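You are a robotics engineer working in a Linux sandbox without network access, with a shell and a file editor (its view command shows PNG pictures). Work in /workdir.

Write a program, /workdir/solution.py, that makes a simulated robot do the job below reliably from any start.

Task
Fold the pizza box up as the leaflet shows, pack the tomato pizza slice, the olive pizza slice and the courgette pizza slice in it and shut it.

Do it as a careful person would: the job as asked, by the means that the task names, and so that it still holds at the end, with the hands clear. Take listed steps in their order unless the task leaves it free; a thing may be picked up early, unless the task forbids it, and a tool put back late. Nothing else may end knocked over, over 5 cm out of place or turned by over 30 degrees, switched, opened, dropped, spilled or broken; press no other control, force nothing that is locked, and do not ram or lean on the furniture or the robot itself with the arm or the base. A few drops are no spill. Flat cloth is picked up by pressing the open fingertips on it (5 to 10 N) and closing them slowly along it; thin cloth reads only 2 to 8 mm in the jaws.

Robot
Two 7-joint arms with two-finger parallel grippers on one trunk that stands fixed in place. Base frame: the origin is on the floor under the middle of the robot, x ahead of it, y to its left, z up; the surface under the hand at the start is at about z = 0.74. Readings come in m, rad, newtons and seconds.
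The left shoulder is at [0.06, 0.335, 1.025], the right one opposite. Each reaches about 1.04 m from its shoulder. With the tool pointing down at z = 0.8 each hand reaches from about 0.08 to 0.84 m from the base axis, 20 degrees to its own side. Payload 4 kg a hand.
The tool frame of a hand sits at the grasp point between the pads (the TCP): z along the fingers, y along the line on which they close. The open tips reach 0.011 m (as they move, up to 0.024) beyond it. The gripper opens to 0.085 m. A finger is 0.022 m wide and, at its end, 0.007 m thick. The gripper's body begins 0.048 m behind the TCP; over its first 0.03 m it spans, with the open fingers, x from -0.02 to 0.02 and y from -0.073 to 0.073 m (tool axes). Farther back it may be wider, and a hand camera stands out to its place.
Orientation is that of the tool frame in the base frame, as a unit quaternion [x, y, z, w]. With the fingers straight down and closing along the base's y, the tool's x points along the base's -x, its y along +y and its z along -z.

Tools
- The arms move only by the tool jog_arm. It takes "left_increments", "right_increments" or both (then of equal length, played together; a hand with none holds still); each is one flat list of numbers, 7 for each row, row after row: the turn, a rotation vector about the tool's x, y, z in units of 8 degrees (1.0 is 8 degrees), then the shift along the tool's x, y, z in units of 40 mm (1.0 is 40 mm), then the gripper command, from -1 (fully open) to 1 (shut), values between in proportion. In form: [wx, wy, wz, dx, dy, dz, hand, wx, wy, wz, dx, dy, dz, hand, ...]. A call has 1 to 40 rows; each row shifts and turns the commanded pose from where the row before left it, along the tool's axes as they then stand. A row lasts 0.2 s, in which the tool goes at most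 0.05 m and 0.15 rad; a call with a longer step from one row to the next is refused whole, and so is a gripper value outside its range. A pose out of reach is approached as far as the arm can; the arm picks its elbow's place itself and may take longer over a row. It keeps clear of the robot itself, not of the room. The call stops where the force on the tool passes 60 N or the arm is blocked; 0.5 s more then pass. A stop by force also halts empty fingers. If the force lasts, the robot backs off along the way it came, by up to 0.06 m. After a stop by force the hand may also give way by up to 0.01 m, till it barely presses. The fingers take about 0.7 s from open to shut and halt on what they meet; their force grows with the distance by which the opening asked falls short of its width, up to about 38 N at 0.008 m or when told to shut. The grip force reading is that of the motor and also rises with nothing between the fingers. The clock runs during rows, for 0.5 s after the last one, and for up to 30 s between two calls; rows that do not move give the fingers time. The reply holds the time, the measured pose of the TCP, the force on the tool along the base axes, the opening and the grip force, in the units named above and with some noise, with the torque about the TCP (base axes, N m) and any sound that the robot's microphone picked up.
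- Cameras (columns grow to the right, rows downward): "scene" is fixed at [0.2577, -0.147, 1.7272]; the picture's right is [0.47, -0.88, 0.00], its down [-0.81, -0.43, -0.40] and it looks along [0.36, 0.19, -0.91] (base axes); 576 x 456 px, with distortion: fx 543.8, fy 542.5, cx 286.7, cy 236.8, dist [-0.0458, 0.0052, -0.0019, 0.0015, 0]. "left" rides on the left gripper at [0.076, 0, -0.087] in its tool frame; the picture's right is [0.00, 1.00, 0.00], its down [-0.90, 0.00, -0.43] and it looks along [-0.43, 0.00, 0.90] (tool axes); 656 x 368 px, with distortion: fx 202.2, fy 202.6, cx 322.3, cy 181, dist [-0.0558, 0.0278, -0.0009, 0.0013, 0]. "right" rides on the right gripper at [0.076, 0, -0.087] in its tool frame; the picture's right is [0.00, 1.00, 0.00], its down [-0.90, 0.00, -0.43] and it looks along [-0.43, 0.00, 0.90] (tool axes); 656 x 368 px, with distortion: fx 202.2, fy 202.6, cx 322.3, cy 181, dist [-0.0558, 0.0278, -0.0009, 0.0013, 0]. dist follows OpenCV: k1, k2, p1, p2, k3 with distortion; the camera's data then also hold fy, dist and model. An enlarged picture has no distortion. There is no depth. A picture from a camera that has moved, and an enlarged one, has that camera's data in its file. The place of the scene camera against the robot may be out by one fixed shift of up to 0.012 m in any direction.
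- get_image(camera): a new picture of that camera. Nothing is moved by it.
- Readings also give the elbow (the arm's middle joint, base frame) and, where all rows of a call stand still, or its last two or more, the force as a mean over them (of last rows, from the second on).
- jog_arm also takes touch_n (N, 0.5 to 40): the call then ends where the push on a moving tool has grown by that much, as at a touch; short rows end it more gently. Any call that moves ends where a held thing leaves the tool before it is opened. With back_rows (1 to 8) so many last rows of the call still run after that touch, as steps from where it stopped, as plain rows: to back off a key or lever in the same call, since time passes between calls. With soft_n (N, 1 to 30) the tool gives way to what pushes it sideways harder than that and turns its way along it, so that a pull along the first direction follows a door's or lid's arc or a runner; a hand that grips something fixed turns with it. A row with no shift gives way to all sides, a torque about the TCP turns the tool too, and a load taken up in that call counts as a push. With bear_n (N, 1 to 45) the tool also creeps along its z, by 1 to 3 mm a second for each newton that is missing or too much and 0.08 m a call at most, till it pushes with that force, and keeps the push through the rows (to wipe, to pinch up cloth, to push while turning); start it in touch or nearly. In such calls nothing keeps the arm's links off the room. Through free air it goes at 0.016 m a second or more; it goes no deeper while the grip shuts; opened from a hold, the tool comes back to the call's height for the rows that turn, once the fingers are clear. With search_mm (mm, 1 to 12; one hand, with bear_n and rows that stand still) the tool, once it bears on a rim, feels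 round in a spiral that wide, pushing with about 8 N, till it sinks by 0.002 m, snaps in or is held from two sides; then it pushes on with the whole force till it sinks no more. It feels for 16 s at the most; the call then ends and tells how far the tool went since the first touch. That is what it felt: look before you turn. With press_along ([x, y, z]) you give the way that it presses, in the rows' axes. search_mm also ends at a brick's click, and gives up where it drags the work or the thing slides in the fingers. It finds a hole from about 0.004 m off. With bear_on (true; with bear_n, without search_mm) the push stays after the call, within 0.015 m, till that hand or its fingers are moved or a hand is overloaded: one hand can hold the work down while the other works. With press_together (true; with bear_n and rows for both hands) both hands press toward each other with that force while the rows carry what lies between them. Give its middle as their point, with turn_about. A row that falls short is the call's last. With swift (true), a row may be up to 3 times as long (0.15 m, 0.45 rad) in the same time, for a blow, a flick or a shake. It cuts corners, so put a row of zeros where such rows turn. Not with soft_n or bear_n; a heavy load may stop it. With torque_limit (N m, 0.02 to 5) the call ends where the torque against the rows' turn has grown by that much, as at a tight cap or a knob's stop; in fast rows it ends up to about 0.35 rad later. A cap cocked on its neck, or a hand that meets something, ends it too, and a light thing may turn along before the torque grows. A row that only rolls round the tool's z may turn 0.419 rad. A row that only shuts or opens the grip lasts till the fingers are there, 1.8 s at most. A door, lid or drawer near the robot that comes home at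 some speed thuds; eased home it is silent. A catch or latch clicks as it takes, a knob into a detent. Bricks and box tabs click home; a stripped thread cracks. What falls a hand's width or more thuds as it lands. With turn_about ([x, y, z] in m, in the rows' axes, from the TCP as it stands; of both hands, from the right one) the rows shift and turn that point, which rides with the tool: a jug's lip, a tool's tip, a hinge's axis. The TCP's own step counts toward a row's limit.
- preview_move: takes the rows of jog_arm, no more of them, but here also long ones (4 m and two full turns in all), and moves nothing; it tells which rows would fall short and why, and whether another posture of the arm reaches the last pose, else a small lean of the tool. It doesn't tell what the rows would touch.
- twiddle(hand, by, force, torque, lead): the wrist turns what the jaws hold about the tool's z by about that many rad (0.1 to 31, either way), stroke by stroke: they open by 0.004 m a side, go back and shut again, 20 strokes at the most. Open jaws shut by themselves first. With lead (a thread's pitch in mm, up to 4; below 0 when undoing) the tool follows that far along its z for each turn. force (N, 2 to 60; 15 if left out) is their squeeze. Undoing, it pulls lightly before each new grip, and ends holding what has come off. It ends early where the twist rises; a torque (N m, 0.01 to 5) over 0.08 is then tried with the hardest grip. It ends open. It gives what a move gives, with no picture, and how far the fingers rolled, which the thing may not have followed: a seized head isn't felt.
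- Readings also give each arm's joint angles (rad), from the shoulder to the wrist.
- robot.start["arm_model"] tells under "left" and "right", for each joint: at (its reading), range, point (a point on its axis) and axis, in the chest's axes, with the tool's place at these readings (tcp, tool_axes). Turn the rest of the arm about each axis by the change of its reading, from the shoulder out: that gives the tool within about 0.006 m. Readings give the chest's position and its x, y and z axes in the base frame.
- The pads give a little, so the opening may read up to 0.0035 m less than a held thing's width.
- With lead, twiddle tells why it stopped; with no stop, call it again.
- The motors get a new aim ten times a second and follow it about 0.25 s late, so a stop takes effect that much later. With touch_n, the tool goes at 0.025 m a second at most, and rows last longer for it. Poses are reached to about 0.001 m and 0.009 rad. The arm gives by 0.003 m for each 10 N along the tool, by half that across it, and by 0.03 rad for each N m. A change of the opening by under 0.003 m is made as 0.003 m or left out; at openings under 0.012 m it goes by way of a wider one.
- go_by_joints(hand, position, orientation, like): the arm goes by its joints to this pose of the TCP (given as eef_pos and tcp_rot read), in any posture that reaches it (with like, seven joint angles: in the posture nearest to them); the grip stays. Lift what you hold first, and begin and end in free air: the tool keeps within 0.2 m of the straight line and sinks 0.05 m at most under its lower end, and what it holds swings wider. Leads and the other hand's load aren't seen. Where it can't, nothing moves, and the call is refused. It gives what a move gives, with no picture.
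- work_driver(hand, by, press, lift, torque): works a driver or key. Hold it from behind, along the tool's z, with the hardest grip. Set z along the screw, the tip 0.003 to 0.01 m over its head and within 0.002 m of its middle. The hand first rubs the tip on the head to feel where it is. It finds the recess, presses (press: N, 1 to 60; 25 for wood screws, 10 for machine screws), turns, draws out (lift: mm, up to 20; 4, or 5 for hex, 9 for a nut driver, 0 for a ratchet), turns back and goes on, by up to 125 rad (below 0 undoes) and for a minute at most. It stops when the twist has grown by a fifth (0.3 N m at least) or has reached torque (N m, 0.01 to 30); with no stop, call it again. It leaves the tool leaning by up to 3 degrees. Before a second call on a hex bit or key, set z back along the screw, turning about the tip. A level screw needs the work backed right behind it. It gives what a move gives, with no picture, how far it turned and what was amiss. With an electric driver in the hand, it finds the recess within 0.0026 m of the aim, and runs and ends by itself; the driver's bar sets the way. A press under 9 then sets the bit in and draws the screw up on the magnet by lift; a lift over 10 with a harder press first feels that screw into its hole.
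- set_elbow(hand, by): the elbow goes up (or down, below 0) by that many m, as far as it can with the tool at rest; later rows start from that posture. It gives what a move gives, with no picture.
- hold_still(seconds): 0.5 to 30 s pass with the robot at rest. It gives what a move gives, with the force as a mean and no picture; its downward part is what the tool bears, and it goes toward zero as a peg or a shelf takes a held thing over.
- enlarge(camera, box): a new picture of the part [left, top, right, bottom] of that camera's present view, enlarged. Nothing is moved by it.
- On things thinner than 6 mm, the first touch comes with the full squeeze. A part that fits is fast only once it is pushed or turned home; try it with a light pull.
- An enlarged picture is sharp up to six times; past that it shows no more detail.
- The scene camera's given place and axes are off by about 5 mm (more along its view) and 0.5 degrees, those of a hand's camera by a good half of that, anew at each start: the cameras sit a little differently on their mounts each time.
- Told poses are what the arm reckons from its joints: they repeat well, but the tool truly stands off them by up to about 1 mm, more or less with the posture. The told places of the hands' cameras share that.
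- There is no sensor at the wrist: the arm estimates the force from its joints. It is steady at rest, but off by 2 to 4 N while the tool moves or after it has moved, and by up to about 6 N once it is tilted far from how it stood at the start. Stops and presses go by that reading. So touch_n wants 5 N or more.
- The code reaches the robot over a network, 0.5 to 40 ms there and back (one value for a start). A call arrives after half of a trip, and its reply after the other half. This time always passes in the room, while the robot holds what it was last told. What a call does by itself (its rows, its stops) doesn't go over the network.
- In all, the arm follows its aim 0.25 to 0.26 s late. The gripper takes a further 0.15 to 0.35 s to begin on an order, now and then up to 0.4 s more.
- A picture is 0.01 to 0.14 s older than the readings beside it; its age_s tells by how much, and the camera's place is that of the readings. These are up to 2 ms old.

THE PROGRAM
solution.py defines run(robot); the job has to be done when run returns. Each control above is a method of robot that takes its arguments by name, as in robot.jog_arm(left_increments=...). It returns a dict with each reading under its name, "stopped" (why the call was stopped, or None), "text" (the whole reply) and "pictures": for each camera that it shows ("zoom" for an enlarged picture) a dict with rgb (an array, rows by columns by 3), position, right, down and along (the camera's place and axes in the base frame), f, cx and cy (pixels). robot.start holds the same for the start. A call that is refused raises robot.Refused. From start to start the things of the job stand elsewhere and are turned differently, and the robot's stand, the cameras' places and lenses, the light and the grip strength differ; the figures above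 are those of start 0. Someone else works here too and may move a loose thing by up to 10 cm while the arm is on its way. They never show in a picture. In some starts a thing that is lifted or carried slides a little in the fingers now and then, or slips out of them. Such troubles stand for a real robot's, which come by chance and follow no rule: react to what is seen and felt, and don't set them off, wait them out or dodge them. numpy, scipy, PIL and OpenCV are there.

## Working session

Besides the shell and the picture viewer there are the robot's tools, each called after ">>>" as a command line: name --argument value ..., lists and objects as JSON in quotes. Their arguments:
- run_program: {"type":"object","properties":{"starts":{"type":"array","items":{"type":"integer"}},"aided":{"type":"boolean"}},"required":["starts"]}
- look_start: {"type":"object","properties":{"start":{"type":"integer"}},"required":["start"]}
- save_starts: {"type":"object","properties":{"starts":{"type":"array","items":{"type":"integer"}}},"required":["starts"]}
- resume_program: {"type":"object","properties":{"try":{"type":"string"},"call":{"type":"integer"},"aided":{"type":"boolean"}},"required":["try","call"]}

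Start 0 reads:
clock: 0.0
left_eef_pos: [0.5211, 0.1544, 1.0226]
left_tcp_rot: [0.0, 1.0, 0.0, 0.0]
left_ft_force: [0.0, 0.0, 0.0]
left_ft_torque: [0.0, 0.0, 0.0]
left_opening: 0.0851
left_finger_force: 0.0
left_joint angles: [0.079, 0.506, -0.475, 1.321, 0.229, 1.368, 2.594]
left_elbow: [0.2608, 0.32, 1.394]
right_eef_pos: [0.5091, -0.2702, 0.9981]
right_tcp_rot: [0.0, 1.0, 0.0, 0.0]
right_ft_force: [0.0, 0.0, 0.0]
right_ft_torque: [0.0, 0.0, 0.0]
right_opening: 0.0851
right_finger_force: 0.0
right_joint angles: [-0.471, 0.569, -0.988, 1.511, 0.483, 1.321, 2.578]
right_elbow: [0.2541, -0.4381, 1.382]
chest position: [-0.0001, 0.0001, 1.0249]
chest axes: [[1.0, 0.0, 0.0], [0.0, 1.0, 0.0], [0.0, 0.0, 1.0]]
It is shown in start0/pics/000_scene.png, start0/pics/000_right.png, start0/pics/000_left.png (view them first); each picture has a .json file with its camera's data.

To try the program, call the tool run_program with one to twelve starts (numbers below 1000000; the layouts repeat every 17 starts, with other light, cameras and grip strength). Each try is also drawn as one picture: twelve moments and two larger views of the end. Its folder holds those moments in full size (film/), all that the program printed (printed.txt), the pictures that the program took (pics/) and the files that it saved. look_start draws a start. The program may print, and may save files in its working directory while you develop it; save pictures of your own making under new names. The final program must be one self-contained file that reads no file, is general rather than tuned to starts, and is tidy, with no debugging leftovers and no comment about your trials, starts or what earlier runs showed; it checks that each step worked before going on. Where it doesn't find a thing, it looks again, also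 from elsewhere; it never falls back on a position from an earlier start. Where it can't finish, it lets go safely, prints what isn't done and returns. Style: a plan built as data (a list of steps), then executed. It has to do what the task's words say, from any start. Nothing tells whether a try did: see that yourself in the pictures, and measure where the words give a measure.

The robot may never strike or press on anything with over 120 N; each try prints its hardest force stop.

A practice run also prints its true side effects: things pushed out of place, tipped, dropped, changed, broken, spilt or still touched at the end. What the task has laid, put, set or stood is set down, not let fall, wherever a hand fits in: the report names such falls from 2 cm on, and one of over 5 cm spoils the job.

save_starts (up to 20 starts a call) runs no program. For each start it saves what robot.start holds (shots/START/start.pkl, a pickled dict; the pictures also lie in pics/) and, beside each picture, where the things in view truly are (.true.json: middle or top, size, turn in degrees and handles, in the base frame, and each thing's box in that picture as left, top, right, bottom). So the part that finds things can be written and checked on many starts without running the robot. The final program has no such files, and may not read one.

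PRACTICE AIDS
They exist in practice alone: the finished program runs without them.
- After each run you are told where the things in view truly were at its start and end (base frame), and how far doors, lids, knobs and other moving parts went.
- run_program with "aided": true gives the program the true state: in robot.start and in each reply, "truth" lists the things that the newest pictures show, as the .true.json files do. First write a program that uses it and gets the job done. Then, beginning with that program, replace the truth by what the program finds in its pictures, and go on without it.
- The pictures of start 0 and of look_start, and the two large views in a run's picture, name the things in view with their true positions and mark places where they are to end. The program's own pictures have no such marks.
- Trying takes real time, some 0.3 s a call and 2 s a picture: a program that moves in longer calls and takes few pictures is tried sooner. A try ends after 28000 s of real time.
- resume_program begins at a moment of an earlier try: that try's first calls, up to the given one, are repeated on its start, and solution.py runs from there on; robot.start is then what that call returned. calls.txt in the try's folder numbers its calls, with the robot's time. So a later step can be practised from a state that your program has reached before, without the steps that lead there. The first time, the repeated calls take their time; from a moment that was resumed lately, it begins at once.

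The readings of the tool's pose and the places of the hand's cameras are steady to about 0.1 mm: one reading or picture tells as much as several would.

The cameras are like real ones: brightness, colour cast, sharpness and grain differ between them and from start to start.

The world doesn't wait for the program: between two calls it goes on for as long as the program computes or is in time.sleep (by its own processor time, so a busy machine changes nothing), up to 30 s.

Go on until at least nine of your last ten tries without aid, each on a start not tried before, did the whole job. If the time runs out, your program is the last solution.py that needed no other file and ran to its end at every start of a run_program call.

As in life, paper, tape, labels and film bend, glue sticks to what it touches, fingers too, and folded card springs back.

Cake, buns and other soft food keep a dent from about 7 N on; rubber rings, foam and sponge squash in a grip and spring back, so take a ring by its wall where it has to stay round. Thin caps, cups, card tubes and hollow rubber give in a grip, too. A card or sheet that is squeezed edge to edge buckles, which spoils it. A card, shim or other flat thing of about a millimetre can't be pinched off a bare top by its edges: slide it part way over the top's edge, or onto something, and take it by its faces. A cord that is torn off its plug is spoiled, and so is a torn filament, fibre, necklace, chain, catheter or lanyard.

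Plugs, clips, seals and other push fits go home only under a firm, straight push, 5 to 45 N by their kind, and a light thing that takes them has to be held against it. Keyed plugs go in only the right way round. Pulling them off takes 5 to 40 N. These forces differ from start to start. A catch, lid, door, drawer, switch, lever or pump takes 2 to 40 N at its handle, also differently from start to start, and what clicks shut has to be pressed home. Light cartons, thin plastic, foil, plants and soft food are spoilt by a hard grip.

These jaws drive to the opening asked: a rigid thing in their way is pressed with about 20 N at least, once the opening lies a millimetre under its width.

```bash
cd /workdir; ls -laR . | head -50; cat start0/pics/*.json; nproc; free -g; python3 -c "import cv2, scipy, numpy; print(cv2.__version__, scipy.__version__, numpy.__version__)"
```

```text
.:
total 16
drwxr-xr-x  4 agent agent 4096 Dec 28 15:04 .
drwxr-xr-x 22 root  root  4096 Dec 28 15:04 ..
drwxr-xr-x  2 agent agent 4096 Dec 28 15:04 pics
drwxr-xr-x  3 agent agent 4096 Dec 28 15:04 start0

./pics:
total 8
drwxr-xr-x 2 agent agent 4096 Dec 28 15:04 .
drwxr-xr-x 4 agent agent 4096 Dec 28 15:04 ..

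./start0:
total 12
drwxr-xr-x 3 agent agent 4096 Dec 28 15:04 .
drwxr-xr-x 4 agent agent 4096 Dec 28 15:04 ..
drwxr-xr-x 2 agent agent 4096 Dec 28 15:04 pics

./start0/pics:
total 1068
drwxr-xr-x 2 agent agent   4096 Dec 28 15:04 .
drwxr-xr-x 3 agent agent   4096 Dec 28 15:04 ..
-rw-r--r-- 1 agent agent    272 Jan  1  1970 000_left.json
-rw-r--r-- 1 agent agent 351158 Jan  1  1970 000_left.png
-rw-r--r-- 1 agent agent    276 Jan  1  1970 000_right.json
-rw-r--r-- 1 agent agent 319768 Jan  1  1970 000_right.png
-rw-r--r-- 1 agent agent    276 Jan  1  1970 000_scene.json
-rw-r--r-- 1 agent agent 396116 Jan  1  1970 000_scene.png
{"position": [0.4441, 0.1541, 1.1093], "right": [0.0, 1.0, -0.0006], "down": [0.9029, 0.0002, 0.4299], "along": [0.4299, -0.0006, -0.9029], "f": 202.2, "cx": 322.3, "cy": 181.0, "fy": 202.6, "dist": [-0.0558, 0.0278, -0.0009, 0.0013, 0], "model": "radial", "age_s": 0.026}{"position": [0.4324, -0.2704, 1.0853], "right": [0.0001, 1.0, -0.0006], "down": [0.9026, 0.0002, 0.4305], "along": [0.4305, -0.0006, -0.9026], "f": 202.2, "cx": 322.3, "cy": 181.0, "fy": 202.6, "dist": [-0.0558, 0.0278, -0.0009, 0.0013, 0], "model": "radial", "age_s": 0.033}{"position": [0.2577, -0.147, 1.7272], "right": [0.4717, -0.8818, 0.0], "down": [-0.8064, -0.4314, -0.4045], "along": [0.3566, 0.1908, -0.9145], "f": 543.8, "cx": 286.7, "cy": 236.8, "fy": 542.5, "dist": [-0.0458, 0.0052, -0.0019, 0.0015, 0], "model": "radial", "age_s": 0.03}2
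               total        used        free      shared  buff/cache   available
Mem:               3           0           3           0           0           3
Swap:              0           0           0
4.12.0 1.16.1 2.3.5
```

View /workdir/start0/pics/000_scene.png

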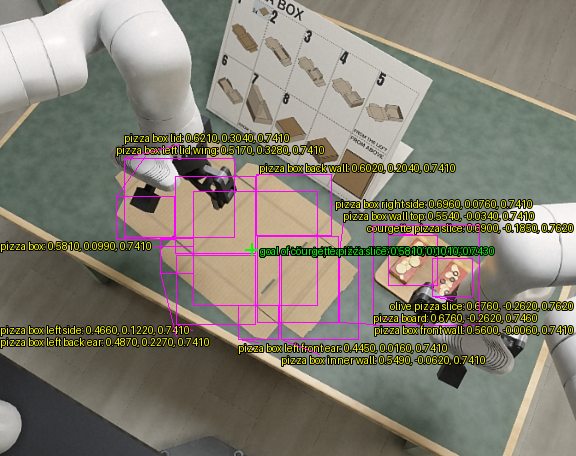

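View /workdir/start0/pics/000_right.png

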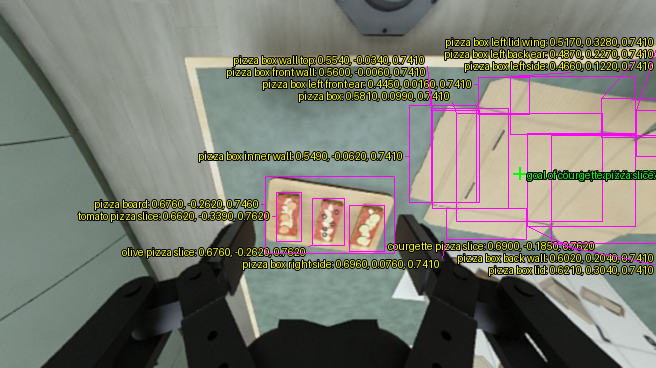

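View /workdir/start0/pics/000_left.png

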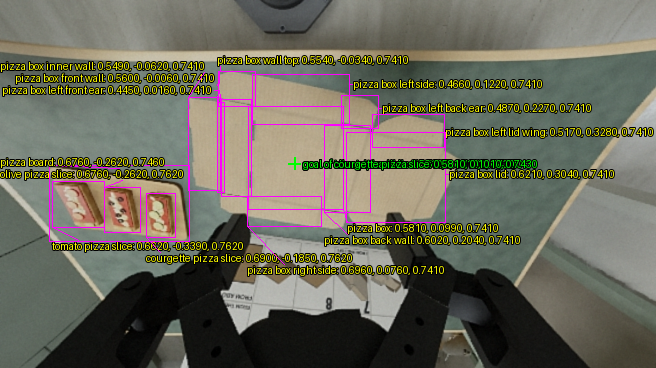

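>>> save_starts --starts '[0,1,2,3,4,5,6,7,8,9,10,11,12,13,14,15,16]'

```text
shots/0: start.pkl, pics/000_scene.true.json, pics/000_right.true.json, pics/000_left.true.json
shots/1: start.pkl, pics/000_scene.true.json, pics/000_right.true.json, pics/000_left.true.json
shots/2: start.pkl, pics/000_scene.true.json, pics/000_right.true.json, pics/000_left.true.json
shots/3: start.pkl, pics/000_scene.true.json, pics/000_right.true.json, pics/000_left.true.json
shots/4: start.pkl, pics/000_scene.true.json, pics/000_right.true.json, pics/000_left.true.json
shots/5: start.pkl, pics/000_scene.true.json, pics/000_right.true.json, pics/000_left.true.json
shots/6: start.pkl, pics/000_scene.true.json, pics/000_right.true.json, pics/000_left.true.json
shots/7: start.pkl, pics/000_scene.true.json, pics/000_right.true.json, pics/000_left.true.json
shots/8: start.pkl, pics/000_scene.true.json, pics/000_right.true.json, pics/000_left.true.json
shots/9: start.pkl, pics/000_scene.true.json, pics/000_right.true.json, pics/000_left.true.json
shots/10: start.pkl, pics/000_scene.true.json, pics/000_right.true.json, pics/000_left.true.json
shots/11: start.pkl, pics/000_scene.true.json, pics/000_right.true.json, pics/000_left.true.json
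shots/12: start.pkl, pics/000_scene.true.json, pics/000_right.true.json, pics/000_left.true.json
shots/13: start.pkl, pics/000_scene.true.json, pics/000_right.true.json, pics/000_left.true.json
shots/14: start.pkl, pics/000_scene.true.json, pics/000_right.true.json, pics/000_left.true.json
shots/15: start.pkl, pics/000_scene.true.json, pics/000_right.true.json, pics/000_left.true.json
shots/16: start.pkl, pics/000_scene.true.json, pics/000_right.true.json, pics/000_left.true.json
```

```bash
cd /workdir; ls shots/0 shots/0/pics; cat shots/0/pics/000_scene.true.json; echo; python3 -c "
import pickle
s=pickle.load(open('shots/0/start.pkl','rb'))
for k,v in s.items():
    if k=='pictures':
        for c,p in v.items(): print(c,{a:(b if a!='rgb' else b.shape) for a,b in p.items()})
    else: print(k,v)
"
```

```text
shots/0:
pics
start.pkl

shots/0/pics:
000_left.json
000_left.png
000_left.true.json
000_right.json
000_right.png
000_right.true.json
000_scene.json
000_scene.png
000_scene.true.json
{"time_s": 0.0, "things": [{"name": "pizza box", "centre": [0.581, 0.099, 0.741], "size": [0.183, 0.163, 0.003], "yaw": -11.0, "tilt": 0, "foot_top_z": [0.74, 0.743], "box": [193, 191, 317, 305]}, {"name": "tomato pizza slice", "centre": [0.662, -0.339, 0.762], "size": [0.1, 0.042, 0.02], "yaw": -7.0, "tilt": 0, "foot_top_z": [0.752, 0.772]}, {"name": "pizza box inside", "top": [0.581, 0.101, 0.743], "size": [0.156, 0.126], "yaw": -11.0}, {"name": "olive pizza slice", "centre": [0.676, -0.262, 0.762], "size": [0.1, 0.042, 0.02], "yaw": -13.0, "tilt": 0, "foot_top_z": [0.752, 0.772], "box": [432, 258, 472, 296]}, {"name": "courgette pizza slice", "centre": [0.69, -0.185, 0.762], "size": [0.1, 0.042, 0.02], "yaw": -13.0, "tilt": 0, "foot_top_z": [0.752, 0.772], "box": [388, 235, 437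, 285]}, {"name": "pizza box left side", "centre": [0.466, 0.122, 0.741], "moves": "turns", "axis": [0.19, 0.98, 0.0], "pivot": [0.491, 0.117, 0.741], "now": 0.0, "shut_open": [90.0, 0.0], "box": [176, 255, 255, 324]}, {"name": "pizza box left back ear", "centre": [0.487, 0.227, 0.741], "handles": [[0.501, 0.246, 0.741]], "moves": "turns", "axis": [0.98, -0.19, 0.0], "pivot": [0.48, 0.199, 0.741], "now": 0.0, "shut_open": [90.0, 0.0], "box": [160, 238, 193, 273]}, {"name": "pizza box back wall", "centre": [0.602, 0.204, 0.741], "moves": "turns", "axis": [0.98, -0.19, 0.0], "pivot": [0.597, 0.179, 0.741], "now": -0.0, "shut_open": [90.0, 0.0], "box": [175, 176, 255, 253]}, {"name": "pizza board", "centre": [0.676, -0.262, 0.746], "size": [0.15, 0.24, 0.012], "yaw": -10.0, "tilt": 0, "foot_top_z": [0.74, 0.752], "box": [373, 225, 479, 325]}, {"name": "pizza box left front ear", "centre": [0.445, 0.016, 0.741], "handles": [[0.451, -0.008, 0.741]], "moves": "turns", "axis": [-0.98, 0.19, 0.0], "pivot": [0.45, 0.045, 0.741], "now": -0.0, "shut_open": [90.0, 0.0], "box": [238, 305, 278, 339]}, {"name": "pizza box front wall", "centre": [0.56, -0.006, 0.741], "moves": "turns", "axis": [-0.98, 0.19, 0.0], "pivot": [0.565, 0.019, 0.741], "now": -0.0, "shut_open": [90.0, 0.0], "box": [257, 236, 338, 322]}, {"name": "pizza box left lid wing", "centre": [0.517, 0.328, 0.741], "handles": [[0.505, 0.343, 0.741]], "moves": "turns", "axis": [0.19, 0.98, 0.0], "pivot": [0.536, 0.321, 0.741], "now": 0.0, "shut_open": [90.0, 0.0], "box": [116, 196, 174, 239]}, {"name": "pizza box inner wall", "centre": [0.549, -0.062, 0.741], "handles": [[0.545, -0.079, 0.741]], "moves": "turns", "axis": [-0.98, 0.19, 0.0], "pivot": [0.553, -0.038, 0.741], "now": -0.0, "shut_open": [90.0, 0.0], "box": [281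, 255, 358, 339]}, {"name": "pizza box lid", "centre": [0.621, 0.304, 0.741], "moves": "turns", "axis": [0.98, -0.19, 0.0], "pivot": [0.606, 0.229, 0.741], "now": 0.0, "shut_open": [90.0, 0.0], "box": [124, 158, 234, 237]}, {"name": "pizza box right side", "centre": [0.696, 0.076, 0.741], "moves": "turns", "axis": [-0.19, -0.98, 0.0], "pivot": [0.67, 0.081, 0.741], "now": 0.0, "shut_open": [90.0, 0.0], "box": [256, 174, 331, 235]}, {"name": "pizza box wall top", "centre": [0.554, -0.034, 0.741], "moves": "turns", "axis": [-0.98, 0.19, 0.0], "pivot": [0.555, -0.031, 0.741], "now": -0.0, "shut_open": [90.0, 0.0], "box": [279, 252, 339, 322]}]}
stopped None
text clock: 0.0
left_eef_pos: [0.5211, 0.1544, 1.0226]
left_tcp_rot: [0.0, 1.0, 0.0, 0.0]
left_ft_force: [0.0, 0.0, 0.0]
left_ft_torque: [0.0, 0.0, 0.0]
left_opening: 0.0851
left_finger_force: 0.0
left_joint angles: [0.079, 0.506, -0.475, 1.321, 0.229, 1.368, 2.594]
left_elbow: [0.2608, 0.32, 1.394]
right_eef_pos: [0.5091, -0.2702, 0.9981]
right_tcp_rot: [0.0, 1.0, 0.0, 0.0]
right_ft_force: [0.0, 0.0, 0.0]
right_ft_torque: [0.0, 0.0, 0.0]
right_opening: 0.0851
right_finger_force: 0.0
right_joint angles: [-0.471, 0.569, -0.988, 1.511, 0.483, 1.321, 2.578]
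right_elbow: [0.2541, -0.4381, 1.382]
chest position: [-0.0001, 0.0001, 1.0249]
chest axes: [[1.0, 0.0, 0.0], [0.0, 1.0, 0.0], [0.0, 0.0, 1.0]]
clock 0.0
left_eef_pos [0.5211, 0.1544, 1.0226]
left_tcp_rot [0.0, 1.0, 0.0, 0.0]
left_ft_force [0.0, 0.0, 0.0]
left_ft_torque [0.0, 0.0, 0.0]
left_opening 0.0851
left_finger_force 0.0
left_joint angles [0.079, 0.506, -0.475, 1.321, 0.229, 1.368, 2.594]
left_elbow [0.2608, 0.32, 1.394]
right_eef_pos [0.5091, -0.2702, 0.9981]
right_tcp_rot [0.0, 1.0, 0.0, 0.0]
right_ft_force [0.0, 0.0, 0.0]
right_ft_torque [0.0, 0.0, 0.0]
right_opening 0.0851
right_finger_force 0.0
right_joint angles [-0.471, 0.569, -0.988, 1.511, 0.483, 1.321, 2.578]
right_elbow [0.2541, -0.4381, 1.382]
chest position [-0.0001, 0.0001, 1.0249]
chest axes [[1.0, 0.0, 0.0], [0.0, 1.0, 0.0], [0.0, 0.0, 1.0]]
scene {'position': array([ 0.2577, -0.147 ,  1.7272]), 'right': array([ 0.4717, -0.8818,  0.    ]), 'down': array([-0.8064, -0.4314, -0.4045]), 'along': array([ 0.3566,  0.1908, -0.9145]), 'f': 543.8, 'cx': 286.7, 'cy': 236.8, 'fy': 542.5, 'dist': array([-0.0458,  0.0052, -0.0019,  0.0015,  0.    ]), 'model': 'radial', 'age_s': 0.03, 'rgb': (456, 576, 3)}
right {'position': array([ 0.4324, -0.2704,  1.0853]), 'right': array([ 1.e-04,  1.e+00, -6.e-04]), 'down': array([9.026e-01, 2.000e-04, 4.305e-01]), 'along': array([ 4.305e-01, -6.000e-04, -9.026e-01]), 'f': 202.2, 'cx': 322.3, 'cy': 181.0, 'fy': 202.6, 'dist': array([-0.0558,  0.0278, -0.0009,  0.0013,  0.    ]), 'model': 'radial', 'age_s': 0.033, 'rgb': (368, 656, 3)}
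left {'position': array([0.4441, 0.1541, 1.1093]), 'right': array([ 0.e+00,  1.e+00, -6.e-04]), 'down': array([9.029e-01, 2.000e-04, 4.299e-01]), 'along': array([ 4.299e-01, -6.000e-04, -9.029e-01]), 'f': 202.2, 'cx': 322.3, 'cy': 181.0, 'fy': 202.6, 'dist': array([-0.0558,  0.0278, -0.0009,  0.0013,  0.    ]), 'model': 'radial', 'age_s': 0.026, 'rgb': (368, 656, 3)}
arm_model {'left': {'at': [0.07819, 0.50632, -0.47438, 1.32104, 0.22794, 1.36781, 2.59426], 'range': [[-3.05433, 3.05433], [-2.19911, 2.19911], [-3.05433, 3.05433], [0.03491, 2.53073], [-3.05433, 3.05433], [-2.04204, 2.04204], [-3.05433, 3.05433]], 'point': [[0.06, 0.33, -0.1284], [0.0604, 0.3354, 0.0], [0.1626, 0.3337, 0.184], [0.2614, 0.3203, 0.3694], [0.4327, 0.2086, 0.3287], [0.5212, 0.1545, 0.3073], [0.5211, 0.1544, 0.1399]], 'axis': [[0.0, 0.0, -1.0], [0.0782, 0.9969, 0.0], [0.4835, -0.0379, 0.8745], [0.4678, 0.8556, -0.2216], [0.8364, -0.5096, -0.2019], [0.5203, 0.854, -0.0002], [-0.0004, 0.0, -1.0]], 'slides': [False, False, False, False, False, False, False], 'tcp': [0.521, 0.1543, -0.0022], 'tool_axes': [[-1.0, -0.0001, 0.0004], [-0.0001, 1.0, 0.0], [-0.0004, 0.0, -1.0]]}, 'right': {'at': [-0.47106, 0.56915, -0.98716, 1.51198, 0.48258, 1.32156, 2.57803], 'range': [[-3.05433, 3.05433], [-2.19911, 2.19911], [-3.05433, 3.05433], [0.03491, 2.53073], [-3.05433, 3.05433], [-2.04204, 2.04204], [-3.05433, 3.05433]], 'point': [[0.06, -0.33, -0.1284], [0.0576, -0.3348, 0.0], [0.1557, -0.3919, 0.1772], [0.2543, -0.4382, 0.3573], [0.4227, -0.3252, 0.3087], [0.5094, -0.2702, 0.2826], [0.5092, -0.2701, 0.1151]], 'axis': [[0.0, 0.0, 1.0], [0.4539, 0.8911, 0.0], [-0.4802, 0.2446, -0.8424], [-0.3763, 0.8101, 0.4497], [-0.8193, -0.5176, 0.2468], [-0.5341, 0.8454, -0.0001], [0.0001, 0.0002, 1.0]], 'slides': [False, False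, False, False, False, False, False], 'tcp': [0.5092, -0.2701, -0.0269], 'tool_axes': [[-1.0, 0.0001, 0.0001], [0.0001, 1.0, -0.0002], [-0.0001, -0.0002, -1.0]]}}
```

```bash
cd /workdir; cat > /tmp/l.py <<'E'
import json,pickle,numpy as np,cv2
for i in range(17):
    T={}
    for c in ['scene','left','right']:
        for t in json.load(open(f'shots/{i}/pics/000_{c}.true.json'))['things']: T[t['name']]=t
    s=pickle.load(open(f'shots/{i}/start.pkl','rb'))
    print(i,'box',T['pizza box']['centre'],T['pizza box']['size'],T['pizza box']['yaw'],'in',T['pizza box inside']['size'],'board',T['pizza board']['centre'],T['pizza board']['yaw'],'L',s['left_eef_pos'],'R',s['right_eef_pos'], 'scene',s['pictures']['scene']['position'])
    print('    ',[(k[:5],T[k]['centre'],T[k]['size'],T[k]['yaw']) for k in T if 'slice' in k], [k for k in T if 'pizza' not in k])
    if i<2:
        for k in T: print('       ',T[k])
ims=[cv2.cvtColor(pickle.load(open(f'shots/{i}/start.pkl','rb'))['pictures']['scene']['rgb'],cv2.COLOR_RGB2BGR) for i in range(17)]
cv2.imwrite('/tmp/a.png',np.vstack([np.hstack(ims[r*3:r*3+3]) for r in range(3)]))
cv2.imwrite('/tmp/b.png',np.vstack([np.hstack((ims+[ims[0]])[9+r*3:9+r*3+3]) for r in range(3)]))
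E
python3 /tmp/l.py
```

```text
0 box [0.581, 0.099, 0.741] [0.183, 0.163, 0.003] -11.0 in [0.156, 0.126] board [0.676, -0.262, 0.746] -10.0 L [0.5211, 0.1544, 1.0226] R [0.5091, -0.2702, 0.9981] scene [ 0.2577 -0.147   1.7272]
     [('tomat', [0.662, -0.339, 0.762], [0.1, 0.042, 0.02], -7.0), ('olive', [0.676, -0.262, 0.762], [0.1, 0.042, 0.02], -13.0), ('courg', [0.69, -0.185, 0.762], [0.1, 0.042, 0.02], -13.0)] []
        {'name': 'pizza box', 'centre': [0.581, 0.099, 0.741], 'size': [0.183, 0.163, 0.003], 'yaw': -11.0, 'tilt': 0, 'foot_top_z': [0.74, 0.743], 'box': [456, 113, 602, 221]}
        {'name': 'tomato pizza slice', 'centre': [0.662, -0.339, 0.762], 'size': [0.1, 0.042, 0.02], 'yaw': -7.0, 'tilt': 0, 'foot_top_z': [0.752, 0.772], 'box': [276, 192, 301, 241]}
        {'name': 'pizza box inside', 'top': [0.581, 0.101, 0.743], 'size': [0.156, 0.126], 'yaw': -11.0}
        {'name': 'olive pizza slice', 'centre': [0.676, -0.262, 0.762], 'size': [0.1, 0.042, 0.02], 'yaw': -13.0, 'tilt': 0, 'foot_top_z': [0.752, 0.772], 'box': [312, 198, 344, 245]}
        {'name': 'courgette pizza slice', 'centre': [0.69, -0.185, 0.762], 'size': [0.1, 0.042, 0.02], 'yaw': -13.0, 'tilt': 0, 'foot_top_z': [0.752, 0.772], 'box': [349, 205, 384, 251]}
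        {'name': 'pizza box left side', 'centre': [0.466, 0.122, 0.741], 'moves': 'turns', 'axis': [0.19, 0.98, 0.0], 'pivot': [0.491, 0.117, 0.741], 'now': 0.0, 'shut_open': [90.0, 0.0], 'box': [510, 76, 635, 134]}
        {'name': 'pizza box left back ear', 'centre': [0.487, 0.227, 0.741], 'handles': [[0.501, 0.246, 0.741]], 'moves': 'turns', 'axis': [0.98, -0.19, 0.0], 'pivot': [0.48, 0.199, 0.741], 'now': 0.0, 'shut_open': [90.0, 0.0], 'box': [601, 98, 669, 137]}
        {'name': 'pizza box back wall', 'centre': [0.602, 0.204, 0.741], 'moves': 'turns', 'axis': [0.98, -0.19, 0.0], 'pivot': [0.597, 0.179, 0.741], 'now': -0.0, 'shut_open': [90.0, 0.0], 'box': [527, 133, 635, 226]}
        {'name': 'pizza board', 'centre': [0.676, -0.262, 0.746], 'size': [0.15, 0.24, 0.012], 'yaw': -10.0, 'tilt': 0, 'foot_top_z': [0.74, 0.752], 'box': [265, 176, 394, 253]}
        {'name': 'pizza box left front ear', 'centre': [0.445, 0.016, 0.741], 'handles': [[0.451, -0.008, 0.741]], 'moves': 'turns', 'axis': [-0.98, 0.19, 0.0], 'pivot': [0.45, 0.045, 0.741], 'now': -0.0, 'shut_open': [90.0, 0.0], 'box': [478, 77, 529, 114]}
        {'name': 'pizza box front wall', 'centre': [0.56, -0.006, 0.741], 'moves': 'turns', 'axis': [-0.98, 0.19, 0.0], 'pivot': [0.565, 0.019, 0.741], 'now': -0.0, 'shut_open': [90.0, 0.0], 'box': [432, 108, 508, 208]}
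        {'name': 'pizza box left lid wing', 'centre': [0.517, 0.328, 0.741], 'handles': [[0.505, 0.343, 0.741]], 'moves': 'turns', 'axis': [0.19, 0.98, 0.0], 'pivot': [0.536, 0.321, 0.741], 'now': 0.0, 'shut_open': [90.0, 0.0], 'box': [636, 110, 789, 156]}
        {'name': 'pizza box inner wall', 'centre': [0.549, -0.062, 0.741], 'handles': [[0.545, -0.079, 0.741]], 'moves': 'turns', 'axis': [-0.98, 0.19, 0.0], 'pivot': [0.553, -0.038, 0.741], 'now': -0.0, 'shut_open': [90.0, 0.0], 'box': [409, 105, 476, 202]}
        {'name': 'pizza box lid', 'centre': [0.621, 0.304, 0.741], 'moves': 'turns', 'axis': [0.98, -0.19, 0.0], 'pivot': [0.606, 0.229, 0.741], 'now': 0.0, 'shut_open': [90.0, 0.0], 'box': [551, 135, 758, 243]}
        {'name': 'pizza box right side', 'centre': [0.696, 0.076, 0.741], 'moves': 'turns', 'axis': [-0.19, -0.98, 0.0], 'pivot': [0.67, 0.081, 0.741], 'now': 0.0, 'shut_open': [90.0, 0.0], 'box': [446, 208, 526, 239]}
        {'name': 'pizza box wall top', 'centre': [0.554, -0.034, 0.741], 'moves': 'turns', 'axis': [-0.98, 0.19, 0.0], 'pivot': [0.555, -0.031, 0.741], 'now': -0.0, 'shut_open': [90.0, 0.0], 'box': [431, 110, 479, 202]}Traceback (most recent call last):
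  File "/tmp/l.py", line 7, in <module>
    print(i,'box',T['pizza box']['centre'],T['pizza box']['size'],T['pizza box']['yaw'],'in',T['pizza box inside']['size'],'board',T['pizza board']['centre'],T['pizza board']['yaw'],'L',s['left_eef_pos'],'R',s['right_eef_pos'], 'scene',s['pictures']['scene']['position'])
                                                                                                                                   ~^^^^^^^^^^^^^^^
KeyError: 'pizza board'
```

View /tmp/a.png

```text
The path /tmp/a.png does not exist. Please provide a valid path.
```

```bash
cd /workdir; cat > /tmp/l.py <<'E'
import json,pickle,numpy as np,cv2
for i in range(17):
    T={}
    for c in ['scene','left','right']:
        for t in json.load(open(f'shots/{i}/pics/000_{c}.true.json'))['things']: T[t['name']]=t
    s=pickle.load(open(f'shots/{i}/start.pkl','rb'))
    print(i,'box',T['pizza box']['centre'],T['pizza box']['size'],T['pizza box']['yaw'],'in',T['pizza box inside']['size'],'lid',T.get('pizza box lid',{}).get('centre'),'L',s['left_eef_pos'],'R',s['right_eef_pos'])
    print('    ',[(k[:12],T[k]['centre'],T[k]['size'],T[k]['yaw']) for k in T if 'box' not in k])
ims=[cv2.cvtColor(pickle.load(open(f'shots/{i}/start.pkl','rb'))['pictures']['scene']['rgb'],cv2.COLOR_RGB2BGR) for i in range(17)]
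cv2.imwrite('/tmp/a.png',np.vstack([np.hstack(ims[r*3:r*3+3]) for r in range(3)]))
cv2.imwrite('/tmp/b.png',np.vstack([np.hstack((ims+[ims[0]])[9+r*3:9+r*3+3]) for r in range(3)]))
E
python3 /tmp/l.py
```

```text
0 box [0.581, 0.099, 0.741] [0.183, 0.163, 0.003] -11.0 in [0.156, 0.126] lid [0.621, 0.304, 0.741] L [0.5211, 0.1544, 1.0226] R [0.5091, -0.2702, 0.9981]
     [('tomato pizza', [0.662, -0.339, 0.762], [0.1, 0.042, 0.02], -7.0), ('olive pizza ', [0.676, -0.262, 0.762], [0.1, 0.042, 0.02], -13.0), ('courgette pi', [0.69, -0.185, 0.762], [0.1, 0.042, 0.02], -13.0), ('pizza board', [0.676, -0.262, 0.746], [0.15, 0.24, 0.012], -10.0)]
1 box [0.643, 0.27, 0.741] [0.183, 0.163, 0.003] 4.0 in [0.156, 0.126] lid [0.628, 0.479, 0.741] L [0.5448, 0.3108, 0.9929] R [0.4349, -0.6195, 0.986]
     [('tomato pizza', [0.681, -0.099, 0.762], [0.1, 0.042, 0.02], -112.0), ('olive pizza ', [0.751, -0.133, 0.762], [0.1, 0.042, 0.02], -118.0), ('courgette pi', [0.821, -0.166, 0.762], [0.1, 0.042, 0.02], -119.0)]
2 box [0.499, 0.014, 0.741] [0.183, 0.163, 0.003] -8.0 in [0.156, 0.126] lid [0.527, 0.222, 0.741] L [0.5374, 0.0825, 1.017] R [0.4569, -0.3988, 1.0219]
     [('tomato pizza', [0.682, -0.265, 0.762], [0.1, 0.042, 0.02], 130.0), ('olive pizza ', [0.619, -0.312, 0.762], [0.1, 0.042, 0.02], 124.0), ('courgette pi', [0.556, -0.358, 0.762], [0.1, 0.042, 0.02], 123.0), ('pizza board', [0.619, -0.312, 0.746], [0.15, 0.24, 0.012], 127.0)]
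3 box [0.494, 0.223, 0.741] [0.183, 0.163, 0.003] 25.0 in [0.156, 0.126] lid [0.407, 0.413, 0.741] L [0.4924, 0.2298, 0.9883] R [0.4281, -0.1677, 1.0771]
     [('tomato pizza', [0.466, -0.178, 0.762], [0.1, 0.042, 0.02], -35.0), ('olive pizza ', [0.513, -0.116, 0.762], [0.1, 0.042, 0.02], -41.0), ('courgette pi', [0.561, -0.054, 0.762], [0.1, 0.042, 0.02], -41.0)]
4 box [0.591, 0.157, 0.741] [0.183, 0.163, 0.003] -9.0 in [0.156, 0.126] lid None L [0.5258, 0.1385, 1.0321] R [0.4945, -0.2267, 1.008]
     [('tomato pizza', [0.511, -0.263, 0.762], [0.1, 0.042, 0.02], -49.0), ('olive pizza ', [0.573, -0.216, 0.762], [0.1, 0.042, 0.02], -55.0), ('courgette pi', [0.634, -0.168, 0.762], [0.1, 0.042, 0.02], -56.0), ('pizza board', [0.573, -0.216, 0.746], [0.15, 0.24, 0.012], -53.0)]
5 box [0.617, 0.17, 0.741] [0.183, 0.163, 0.003] -30.0 in [0.156, 0.126] lid None L [0.504, 0.2025, 1.0527] R [0.5209, -0.3208, 0.9934]
     [('tomato pizza', [0.596, -0.093, 0.762], [0.1, 0.042, 0.02], -169.0), ('olive pizza ', [0.607, -0.17, 0.762], [0.1, 0.042, 0.02], -175.0), ('courgette pi', [0.617, -0.247, 0.762], [0.1, 0.042, 0.02], -176.0), ('pizza board', [0.607, -0.17, 0.746], [0.15, 0.24, 0.012], -172.0)]
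6 box [0.602, 0.168, 0.741] [0.183, 0.163, 0.003] 11.0 in [0.156, 0.126] lid [0.561, 0.374, 0.741] L [0.5183, 0.1634, 0.9929] R [0.4842, -0.2478, 1.0699]
     [('tomato pizza', [0.692, -0.204, 0.762], [0.1, 0.042, 0.02], 63.0), ('olive pizza ', [0.625, -0.165, 0.762], [0.1, 0.042, 0.02], 57.0), ('courgette pi', [0.557, -0.125, 0.762], [0.1, 0.042, 0.02], 56.0)]
7 box [0.505, 0.241, 0.741] [0.183, 0.163, 0.003] -1.0 in [0.156, 0.126] lid None L [0.4976, 0.2187, 1.0619] R [0.5132, -0.1768, 0.987]
     [('tomato pizza', [0.505, -0.109, 0.762], [0.1, 0.042, 0.02], -121.0), ('olive pizza ', [0.569, -0.153, 0.762], [0.1, 0.042, 0.02], -127.0), ('courgette pi', [0.633, -0.197, 0.762], [0.1, 0.042, 0.02], -128.0), ('pizza board', [0.569, -0.153, 0.746], [0.15, 0.24, 0.012], -124.0)]
8 box [0.538, 0.25, 0.741] [0.183, 0.163, 0.003] -5.0 in [0.156, 0.126] lid None L [0.5025, 0.2077, 1.0342] R [0.4967, -0.2215, 1.0553]
     [('tomato pizza', [0.646, -0.226, 0.762], [0.1, 0.042, 0.02], 50.0), ('olive pizza ', [0.589, -0.173, 0.762], [0.1, 0.042, 0.02], 44.0), ('courgette pi', [0.532, -0.12, 0.762], [0.1, 0.042, 0.02], 44.0), ('pizza board', [0.589, -0.173, 0.746], [0.15, 0.24, 0.012], 47.0)]
9 box [0.557, 0.192, 0.741] [0.183, 0.163, 0.003] -17.0 in [0.156, 0.126] lid None L [0.4173, 0.1926, 1.0754] R [0.5199, -0.2641, 1.0337]
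     [('tomato pizza', [0.415, -0.247, 0.762], [0.1, 0.042, 0.02], -28.0), ('olive pizza ', [0.455, -0.18, 0.762], [0.1, 0.042, 0.02], -34.0), ('courgette pi', [0.495, -0.113, 0.762], [0.1, 0.042, 0.02], -34.0), ('pizza board', [0.455, -0.18, 0.746], [0.15, 0.24, 0.012], -31.0)]
10 box [0.489, 0.09, 0.741] [0.183, 0.163, 0.003] -1.0 in [0.156, 0.126] lid [0.494, 0.299, 0.741] L [0.5312, 0.113, 1.0251] R [0.576, -0.3869, 0.9735]
     [('tomato pizza', [0.499, -0.333, 0.762], [0.1, 0.042, 0.02], -82.0), ('olive pizza ', [0.576, -0.326, 0.762], [0.1, 0.042, 0.02], -88.0), ('courgette pi', [0.654, -0.32, 0.762], [0.1, 0.042, 0.02], -89.0), ('pizza board', [0.576, -0.326, 0.746], [0.15, 0.24, 0.012], -85.0)]
11 box [0.589, 0.226, 0.741] [0.183, 0.163, 0.003] 0.0 in [0.156, 0.126] lid [0.588, 0.435, 0.741] L [0.539, 0.3163, 0.9779] R [0.498, -0.2177, 0.9738]
     [('tomato pizza', [0.524, -0.095, 0.762], [0.1, 0.042, 0.02], -154.0), ('olive pizza ', [0.555, -0.167, 0.762], [0.1, 0.042, 0.02], -160.0), ('courgette pi', [0.585, -0.239, 0.762], [0.1, 0.042, 0.02], -160.0), ('pizza board', [0.555, -0.167, 0.746], [0.15, 0.24, 0.012], -157.0)]
12 box [0.636, 0.193, 0.741] [0.183, 0.163, 0.003] 19.0 in [0.156, 0.126] lid [0.567, 0.391, 0.741] L [0.519, 0.1619, 1.0221] R [0.418, -0.1918, 1.0786]
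     [('tomato pizza', [0.658, -0.135, 0.762], [0.1, 0.042, 0.02], -179.0), ('olive pizza ', [0.655, -0.213, 0.762], [0.1, 0.042, 0.02], 175.0), ('courgette pi', [0.653, -0.291, 0.762], [0.1, 0.042, 0.02], 175.0)]
13 box [0.511, 0.175, 0.741] [0.183, 0.163, 0.003] 13.0 in [0.156, 0.126] lid [0.463, 0.379, 0.741] L [0.4922, 0.2311, 1.0248] R [0.5104, -0.187, 1.0184]
     [('tomato pizza', [0.655, -0.15, 0.762], [0.1, 0.042, 0.02], 139.0), ('olive pizza ', [0.601, -0.207, 0.762], [0.1, 0.042, 0.02], 133.0), ('courgette pi', [0.547, -0.263, 0.762], [0.1, 0.042, 0.02], 133.0), ('pizza board', [0.601, -0.207, 0.746], [0.15, 0.24, 0.012], 136.0)]
14 box [0.599, 0.178, 0.741] [0.183, 0.163, 0.003] 3.0 in [0.156, 0.126] lid [0.586, 0.387, 0.741] L [0.4992, 0.2158, 0.9795] R [0.5239, -0.1452, 1.0202]
     [('tomato pizza', [0.504, -0.094, 0.762], [0.1, 0.042, 0.02], -93.0), ('olive pizza ', [0.582, -0.102, 0.762], [0.1, 0.042, 0.02], -99.0), ('courgette pi', [0.659, -0.11, 0.762], [0.1, 0.042, 0.02], -99.0), ('pizza board', [0.582, -0.102, 0.746], [0.15, 0.24, 0.012], -96.0)]
15 box [0.567, 0.169, 0.741] [0.183, 0.163, 0.003] 19.0 in [0.156, 0.126] lid [0.499, 0.366, 0.741] L [0.5012, 0.2097, 1.0505] R [0.4857, -0.2436, 1.0546]
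     [('tomato pizza', [0.562, -0.281, 0.762], [0.1, 0.042, 0.02], 1.0), ('olive pizza ', [0.564, -0.203, 0.762], [0.1, 0.042, 0.02], -5.0), ('courgette pi', [0.567, -0.126, 0.762], [0.1, 0.042, 0.02], -5.0), ('pizza board', [0.564, -0.203, 0.746], [0.15, 0.24, 0.012], -2.0)]
16 box [0.633, 0.184, 0.741] [0.183, 0.163, 0.003] 6.0 in [0.156, 0.126] lid [0.613, 0.393, 0.741] L [0.5024, 0.2065, 0.998] R [0.5632, -0.2759, 0.9804]
     [('tomato pizza', [0.664, -0.223, 0.762], [0.1, 0.042, 0.02], 5.0), ('olive pizza ', [0.662, -0.145, 0.762], [0.1, 0.042, 0.02], -1.0), ('courgette pi', [0.66, -0.067, 0.762], [0.1, 0.042, 0.02], -2.0), ('pizza board', [0.662, -0.145, 0.746], [0.15, 0.24, 0.012], 2.0)]
```

View /tmp/a.png

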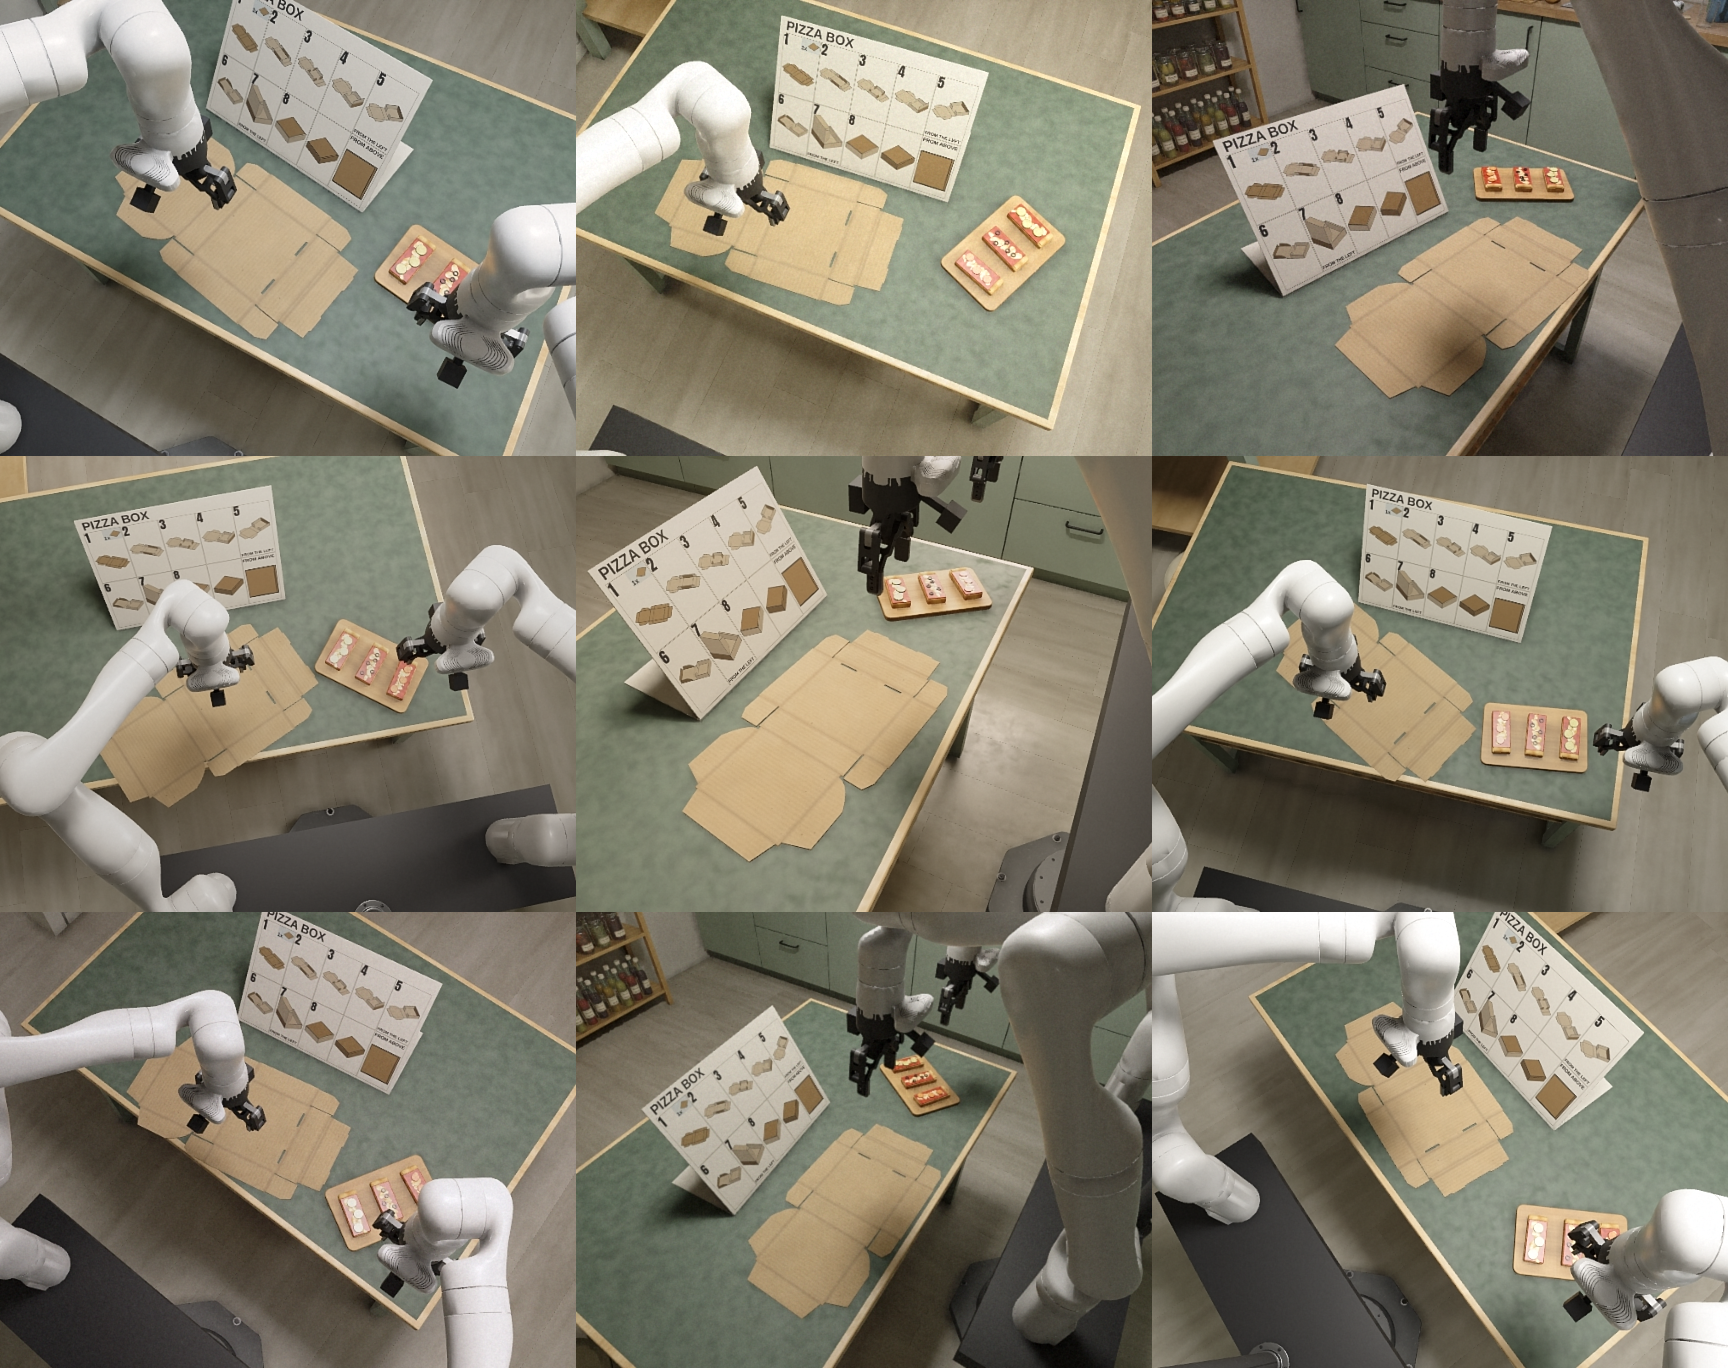

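View /tmp/b.png

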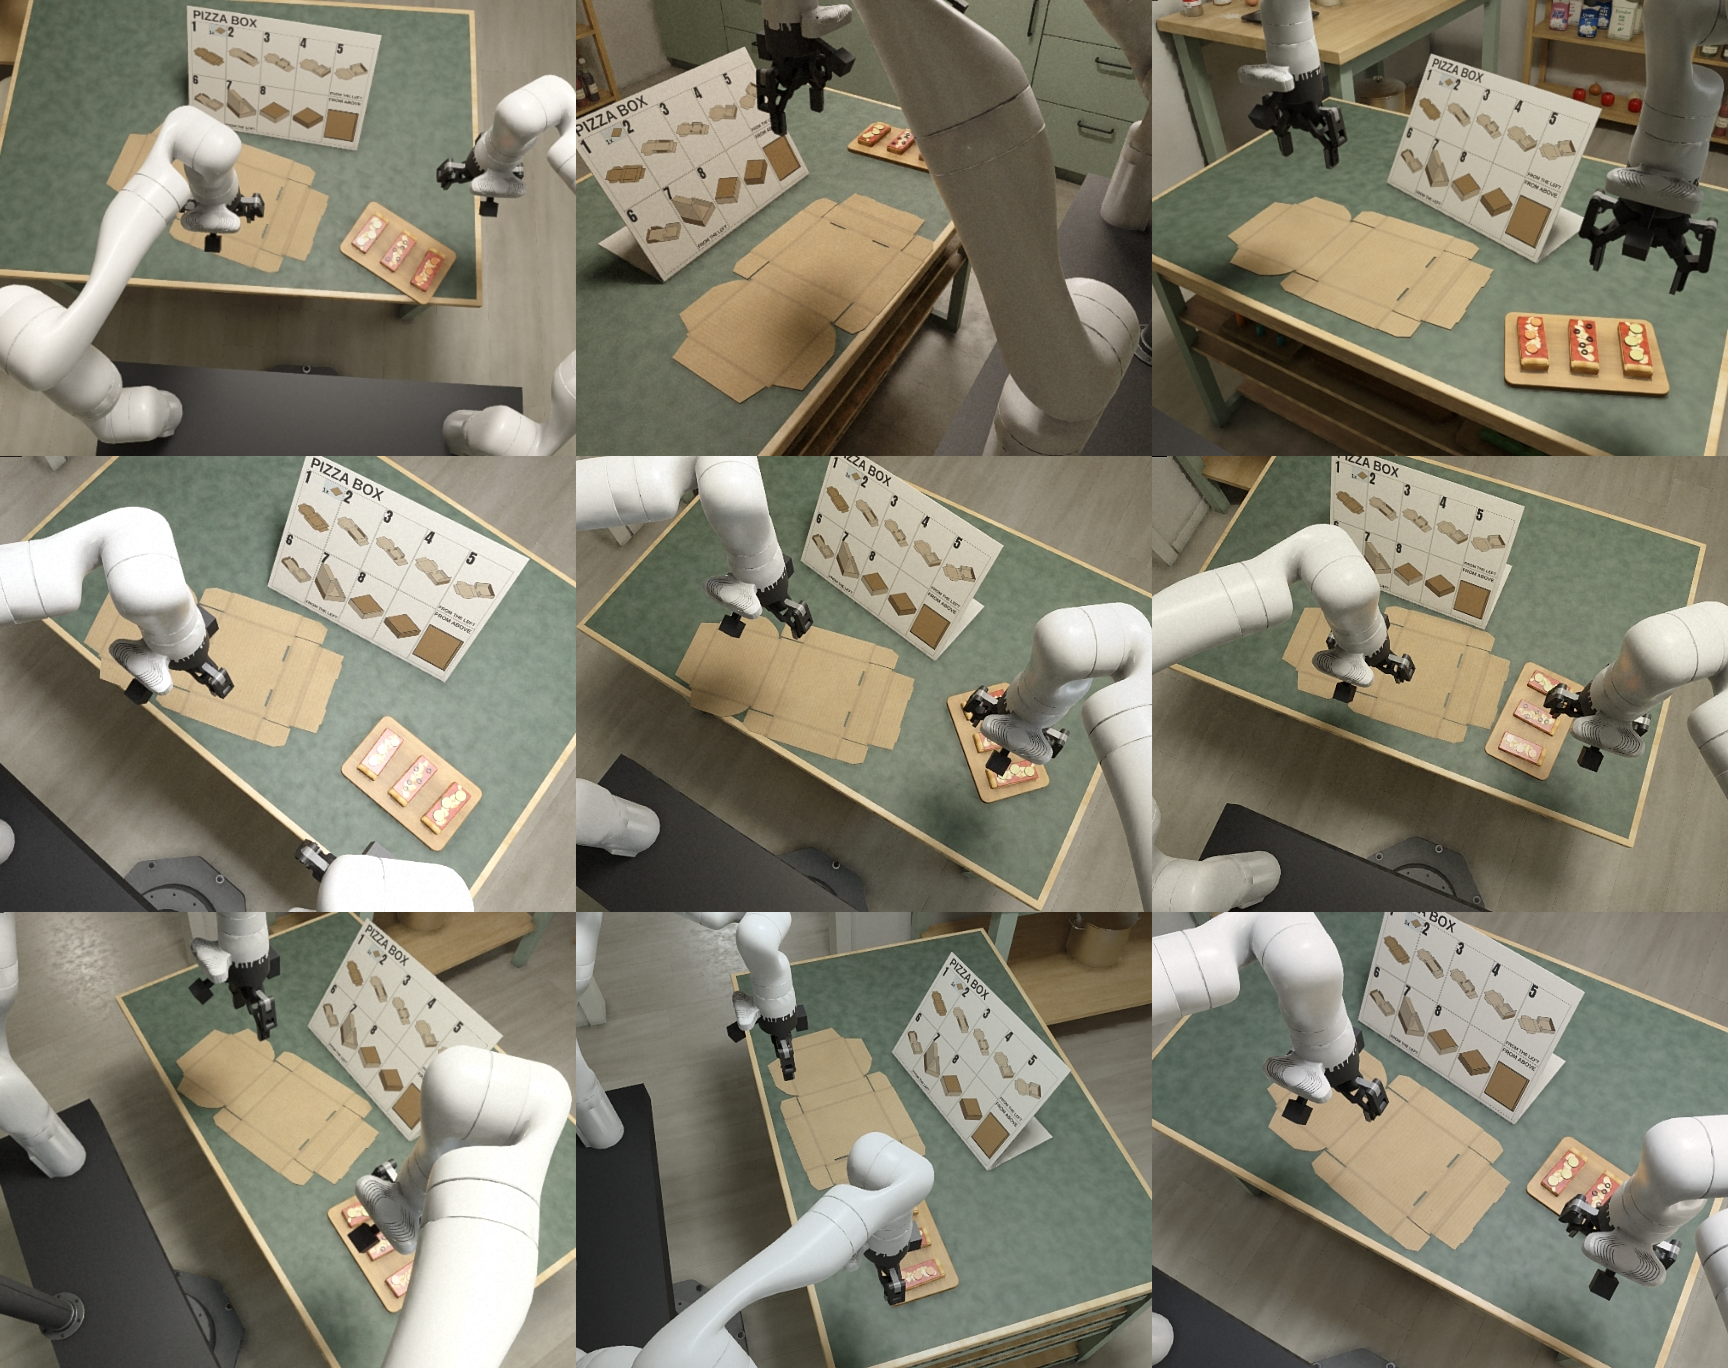

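```bash
cd /workdir; cat > solution.py <<'E'
import numpy as np, cv2, pickle, json
def run(robot):
    def sv(n,r,c='zoom'):
        p=r['pictures'][c]
        cv2.imwrite(n+'.png',cv2.cvtColor(p['rgb'],cv2.COLOR_RGB2BGR))
        pickle.dump(p,open(n+'.pkl','wb'))
        print(n,p['rgb'].shape)
    sv('leaf',robot.enlarge(camera='scene',box=[185,10,425,205]))
    sv('leaf1',robot.enlarge(camera='scene',box=[195,25,291,101]))
    sv('leaf2',robot.enlarge(camera='scene',box=[270,50,366,126]))
    sv('leaf3',robot.enlarge(camera='scene',box=[320,70,416,146]))
    sv('leaf4',robot.enlarge(camera='scene',box=[190,90,286,166]))
    sv('leaf5',robot.enlarge(camera='scene',box=[260,110,380,205]))
    r=robot.jog_arm(left_increments=[0,0,0,0.5,1,0,-1]*10)
    print(r['text']); print(r.keys(), r['pictures'].keys())
    r=robot.enlarge(camera='scene',box=[60,110,340,332]); sv('blank',r)
    for t in r['truth']: print(t)
    sv('blank1',robot.enlarge(camera='scene',box=[70,150,210,270]))
    sv('blank2',robot.enlarge(camera='scene',box=[190,170,350,310]))
E
```

```text
(no output)
```

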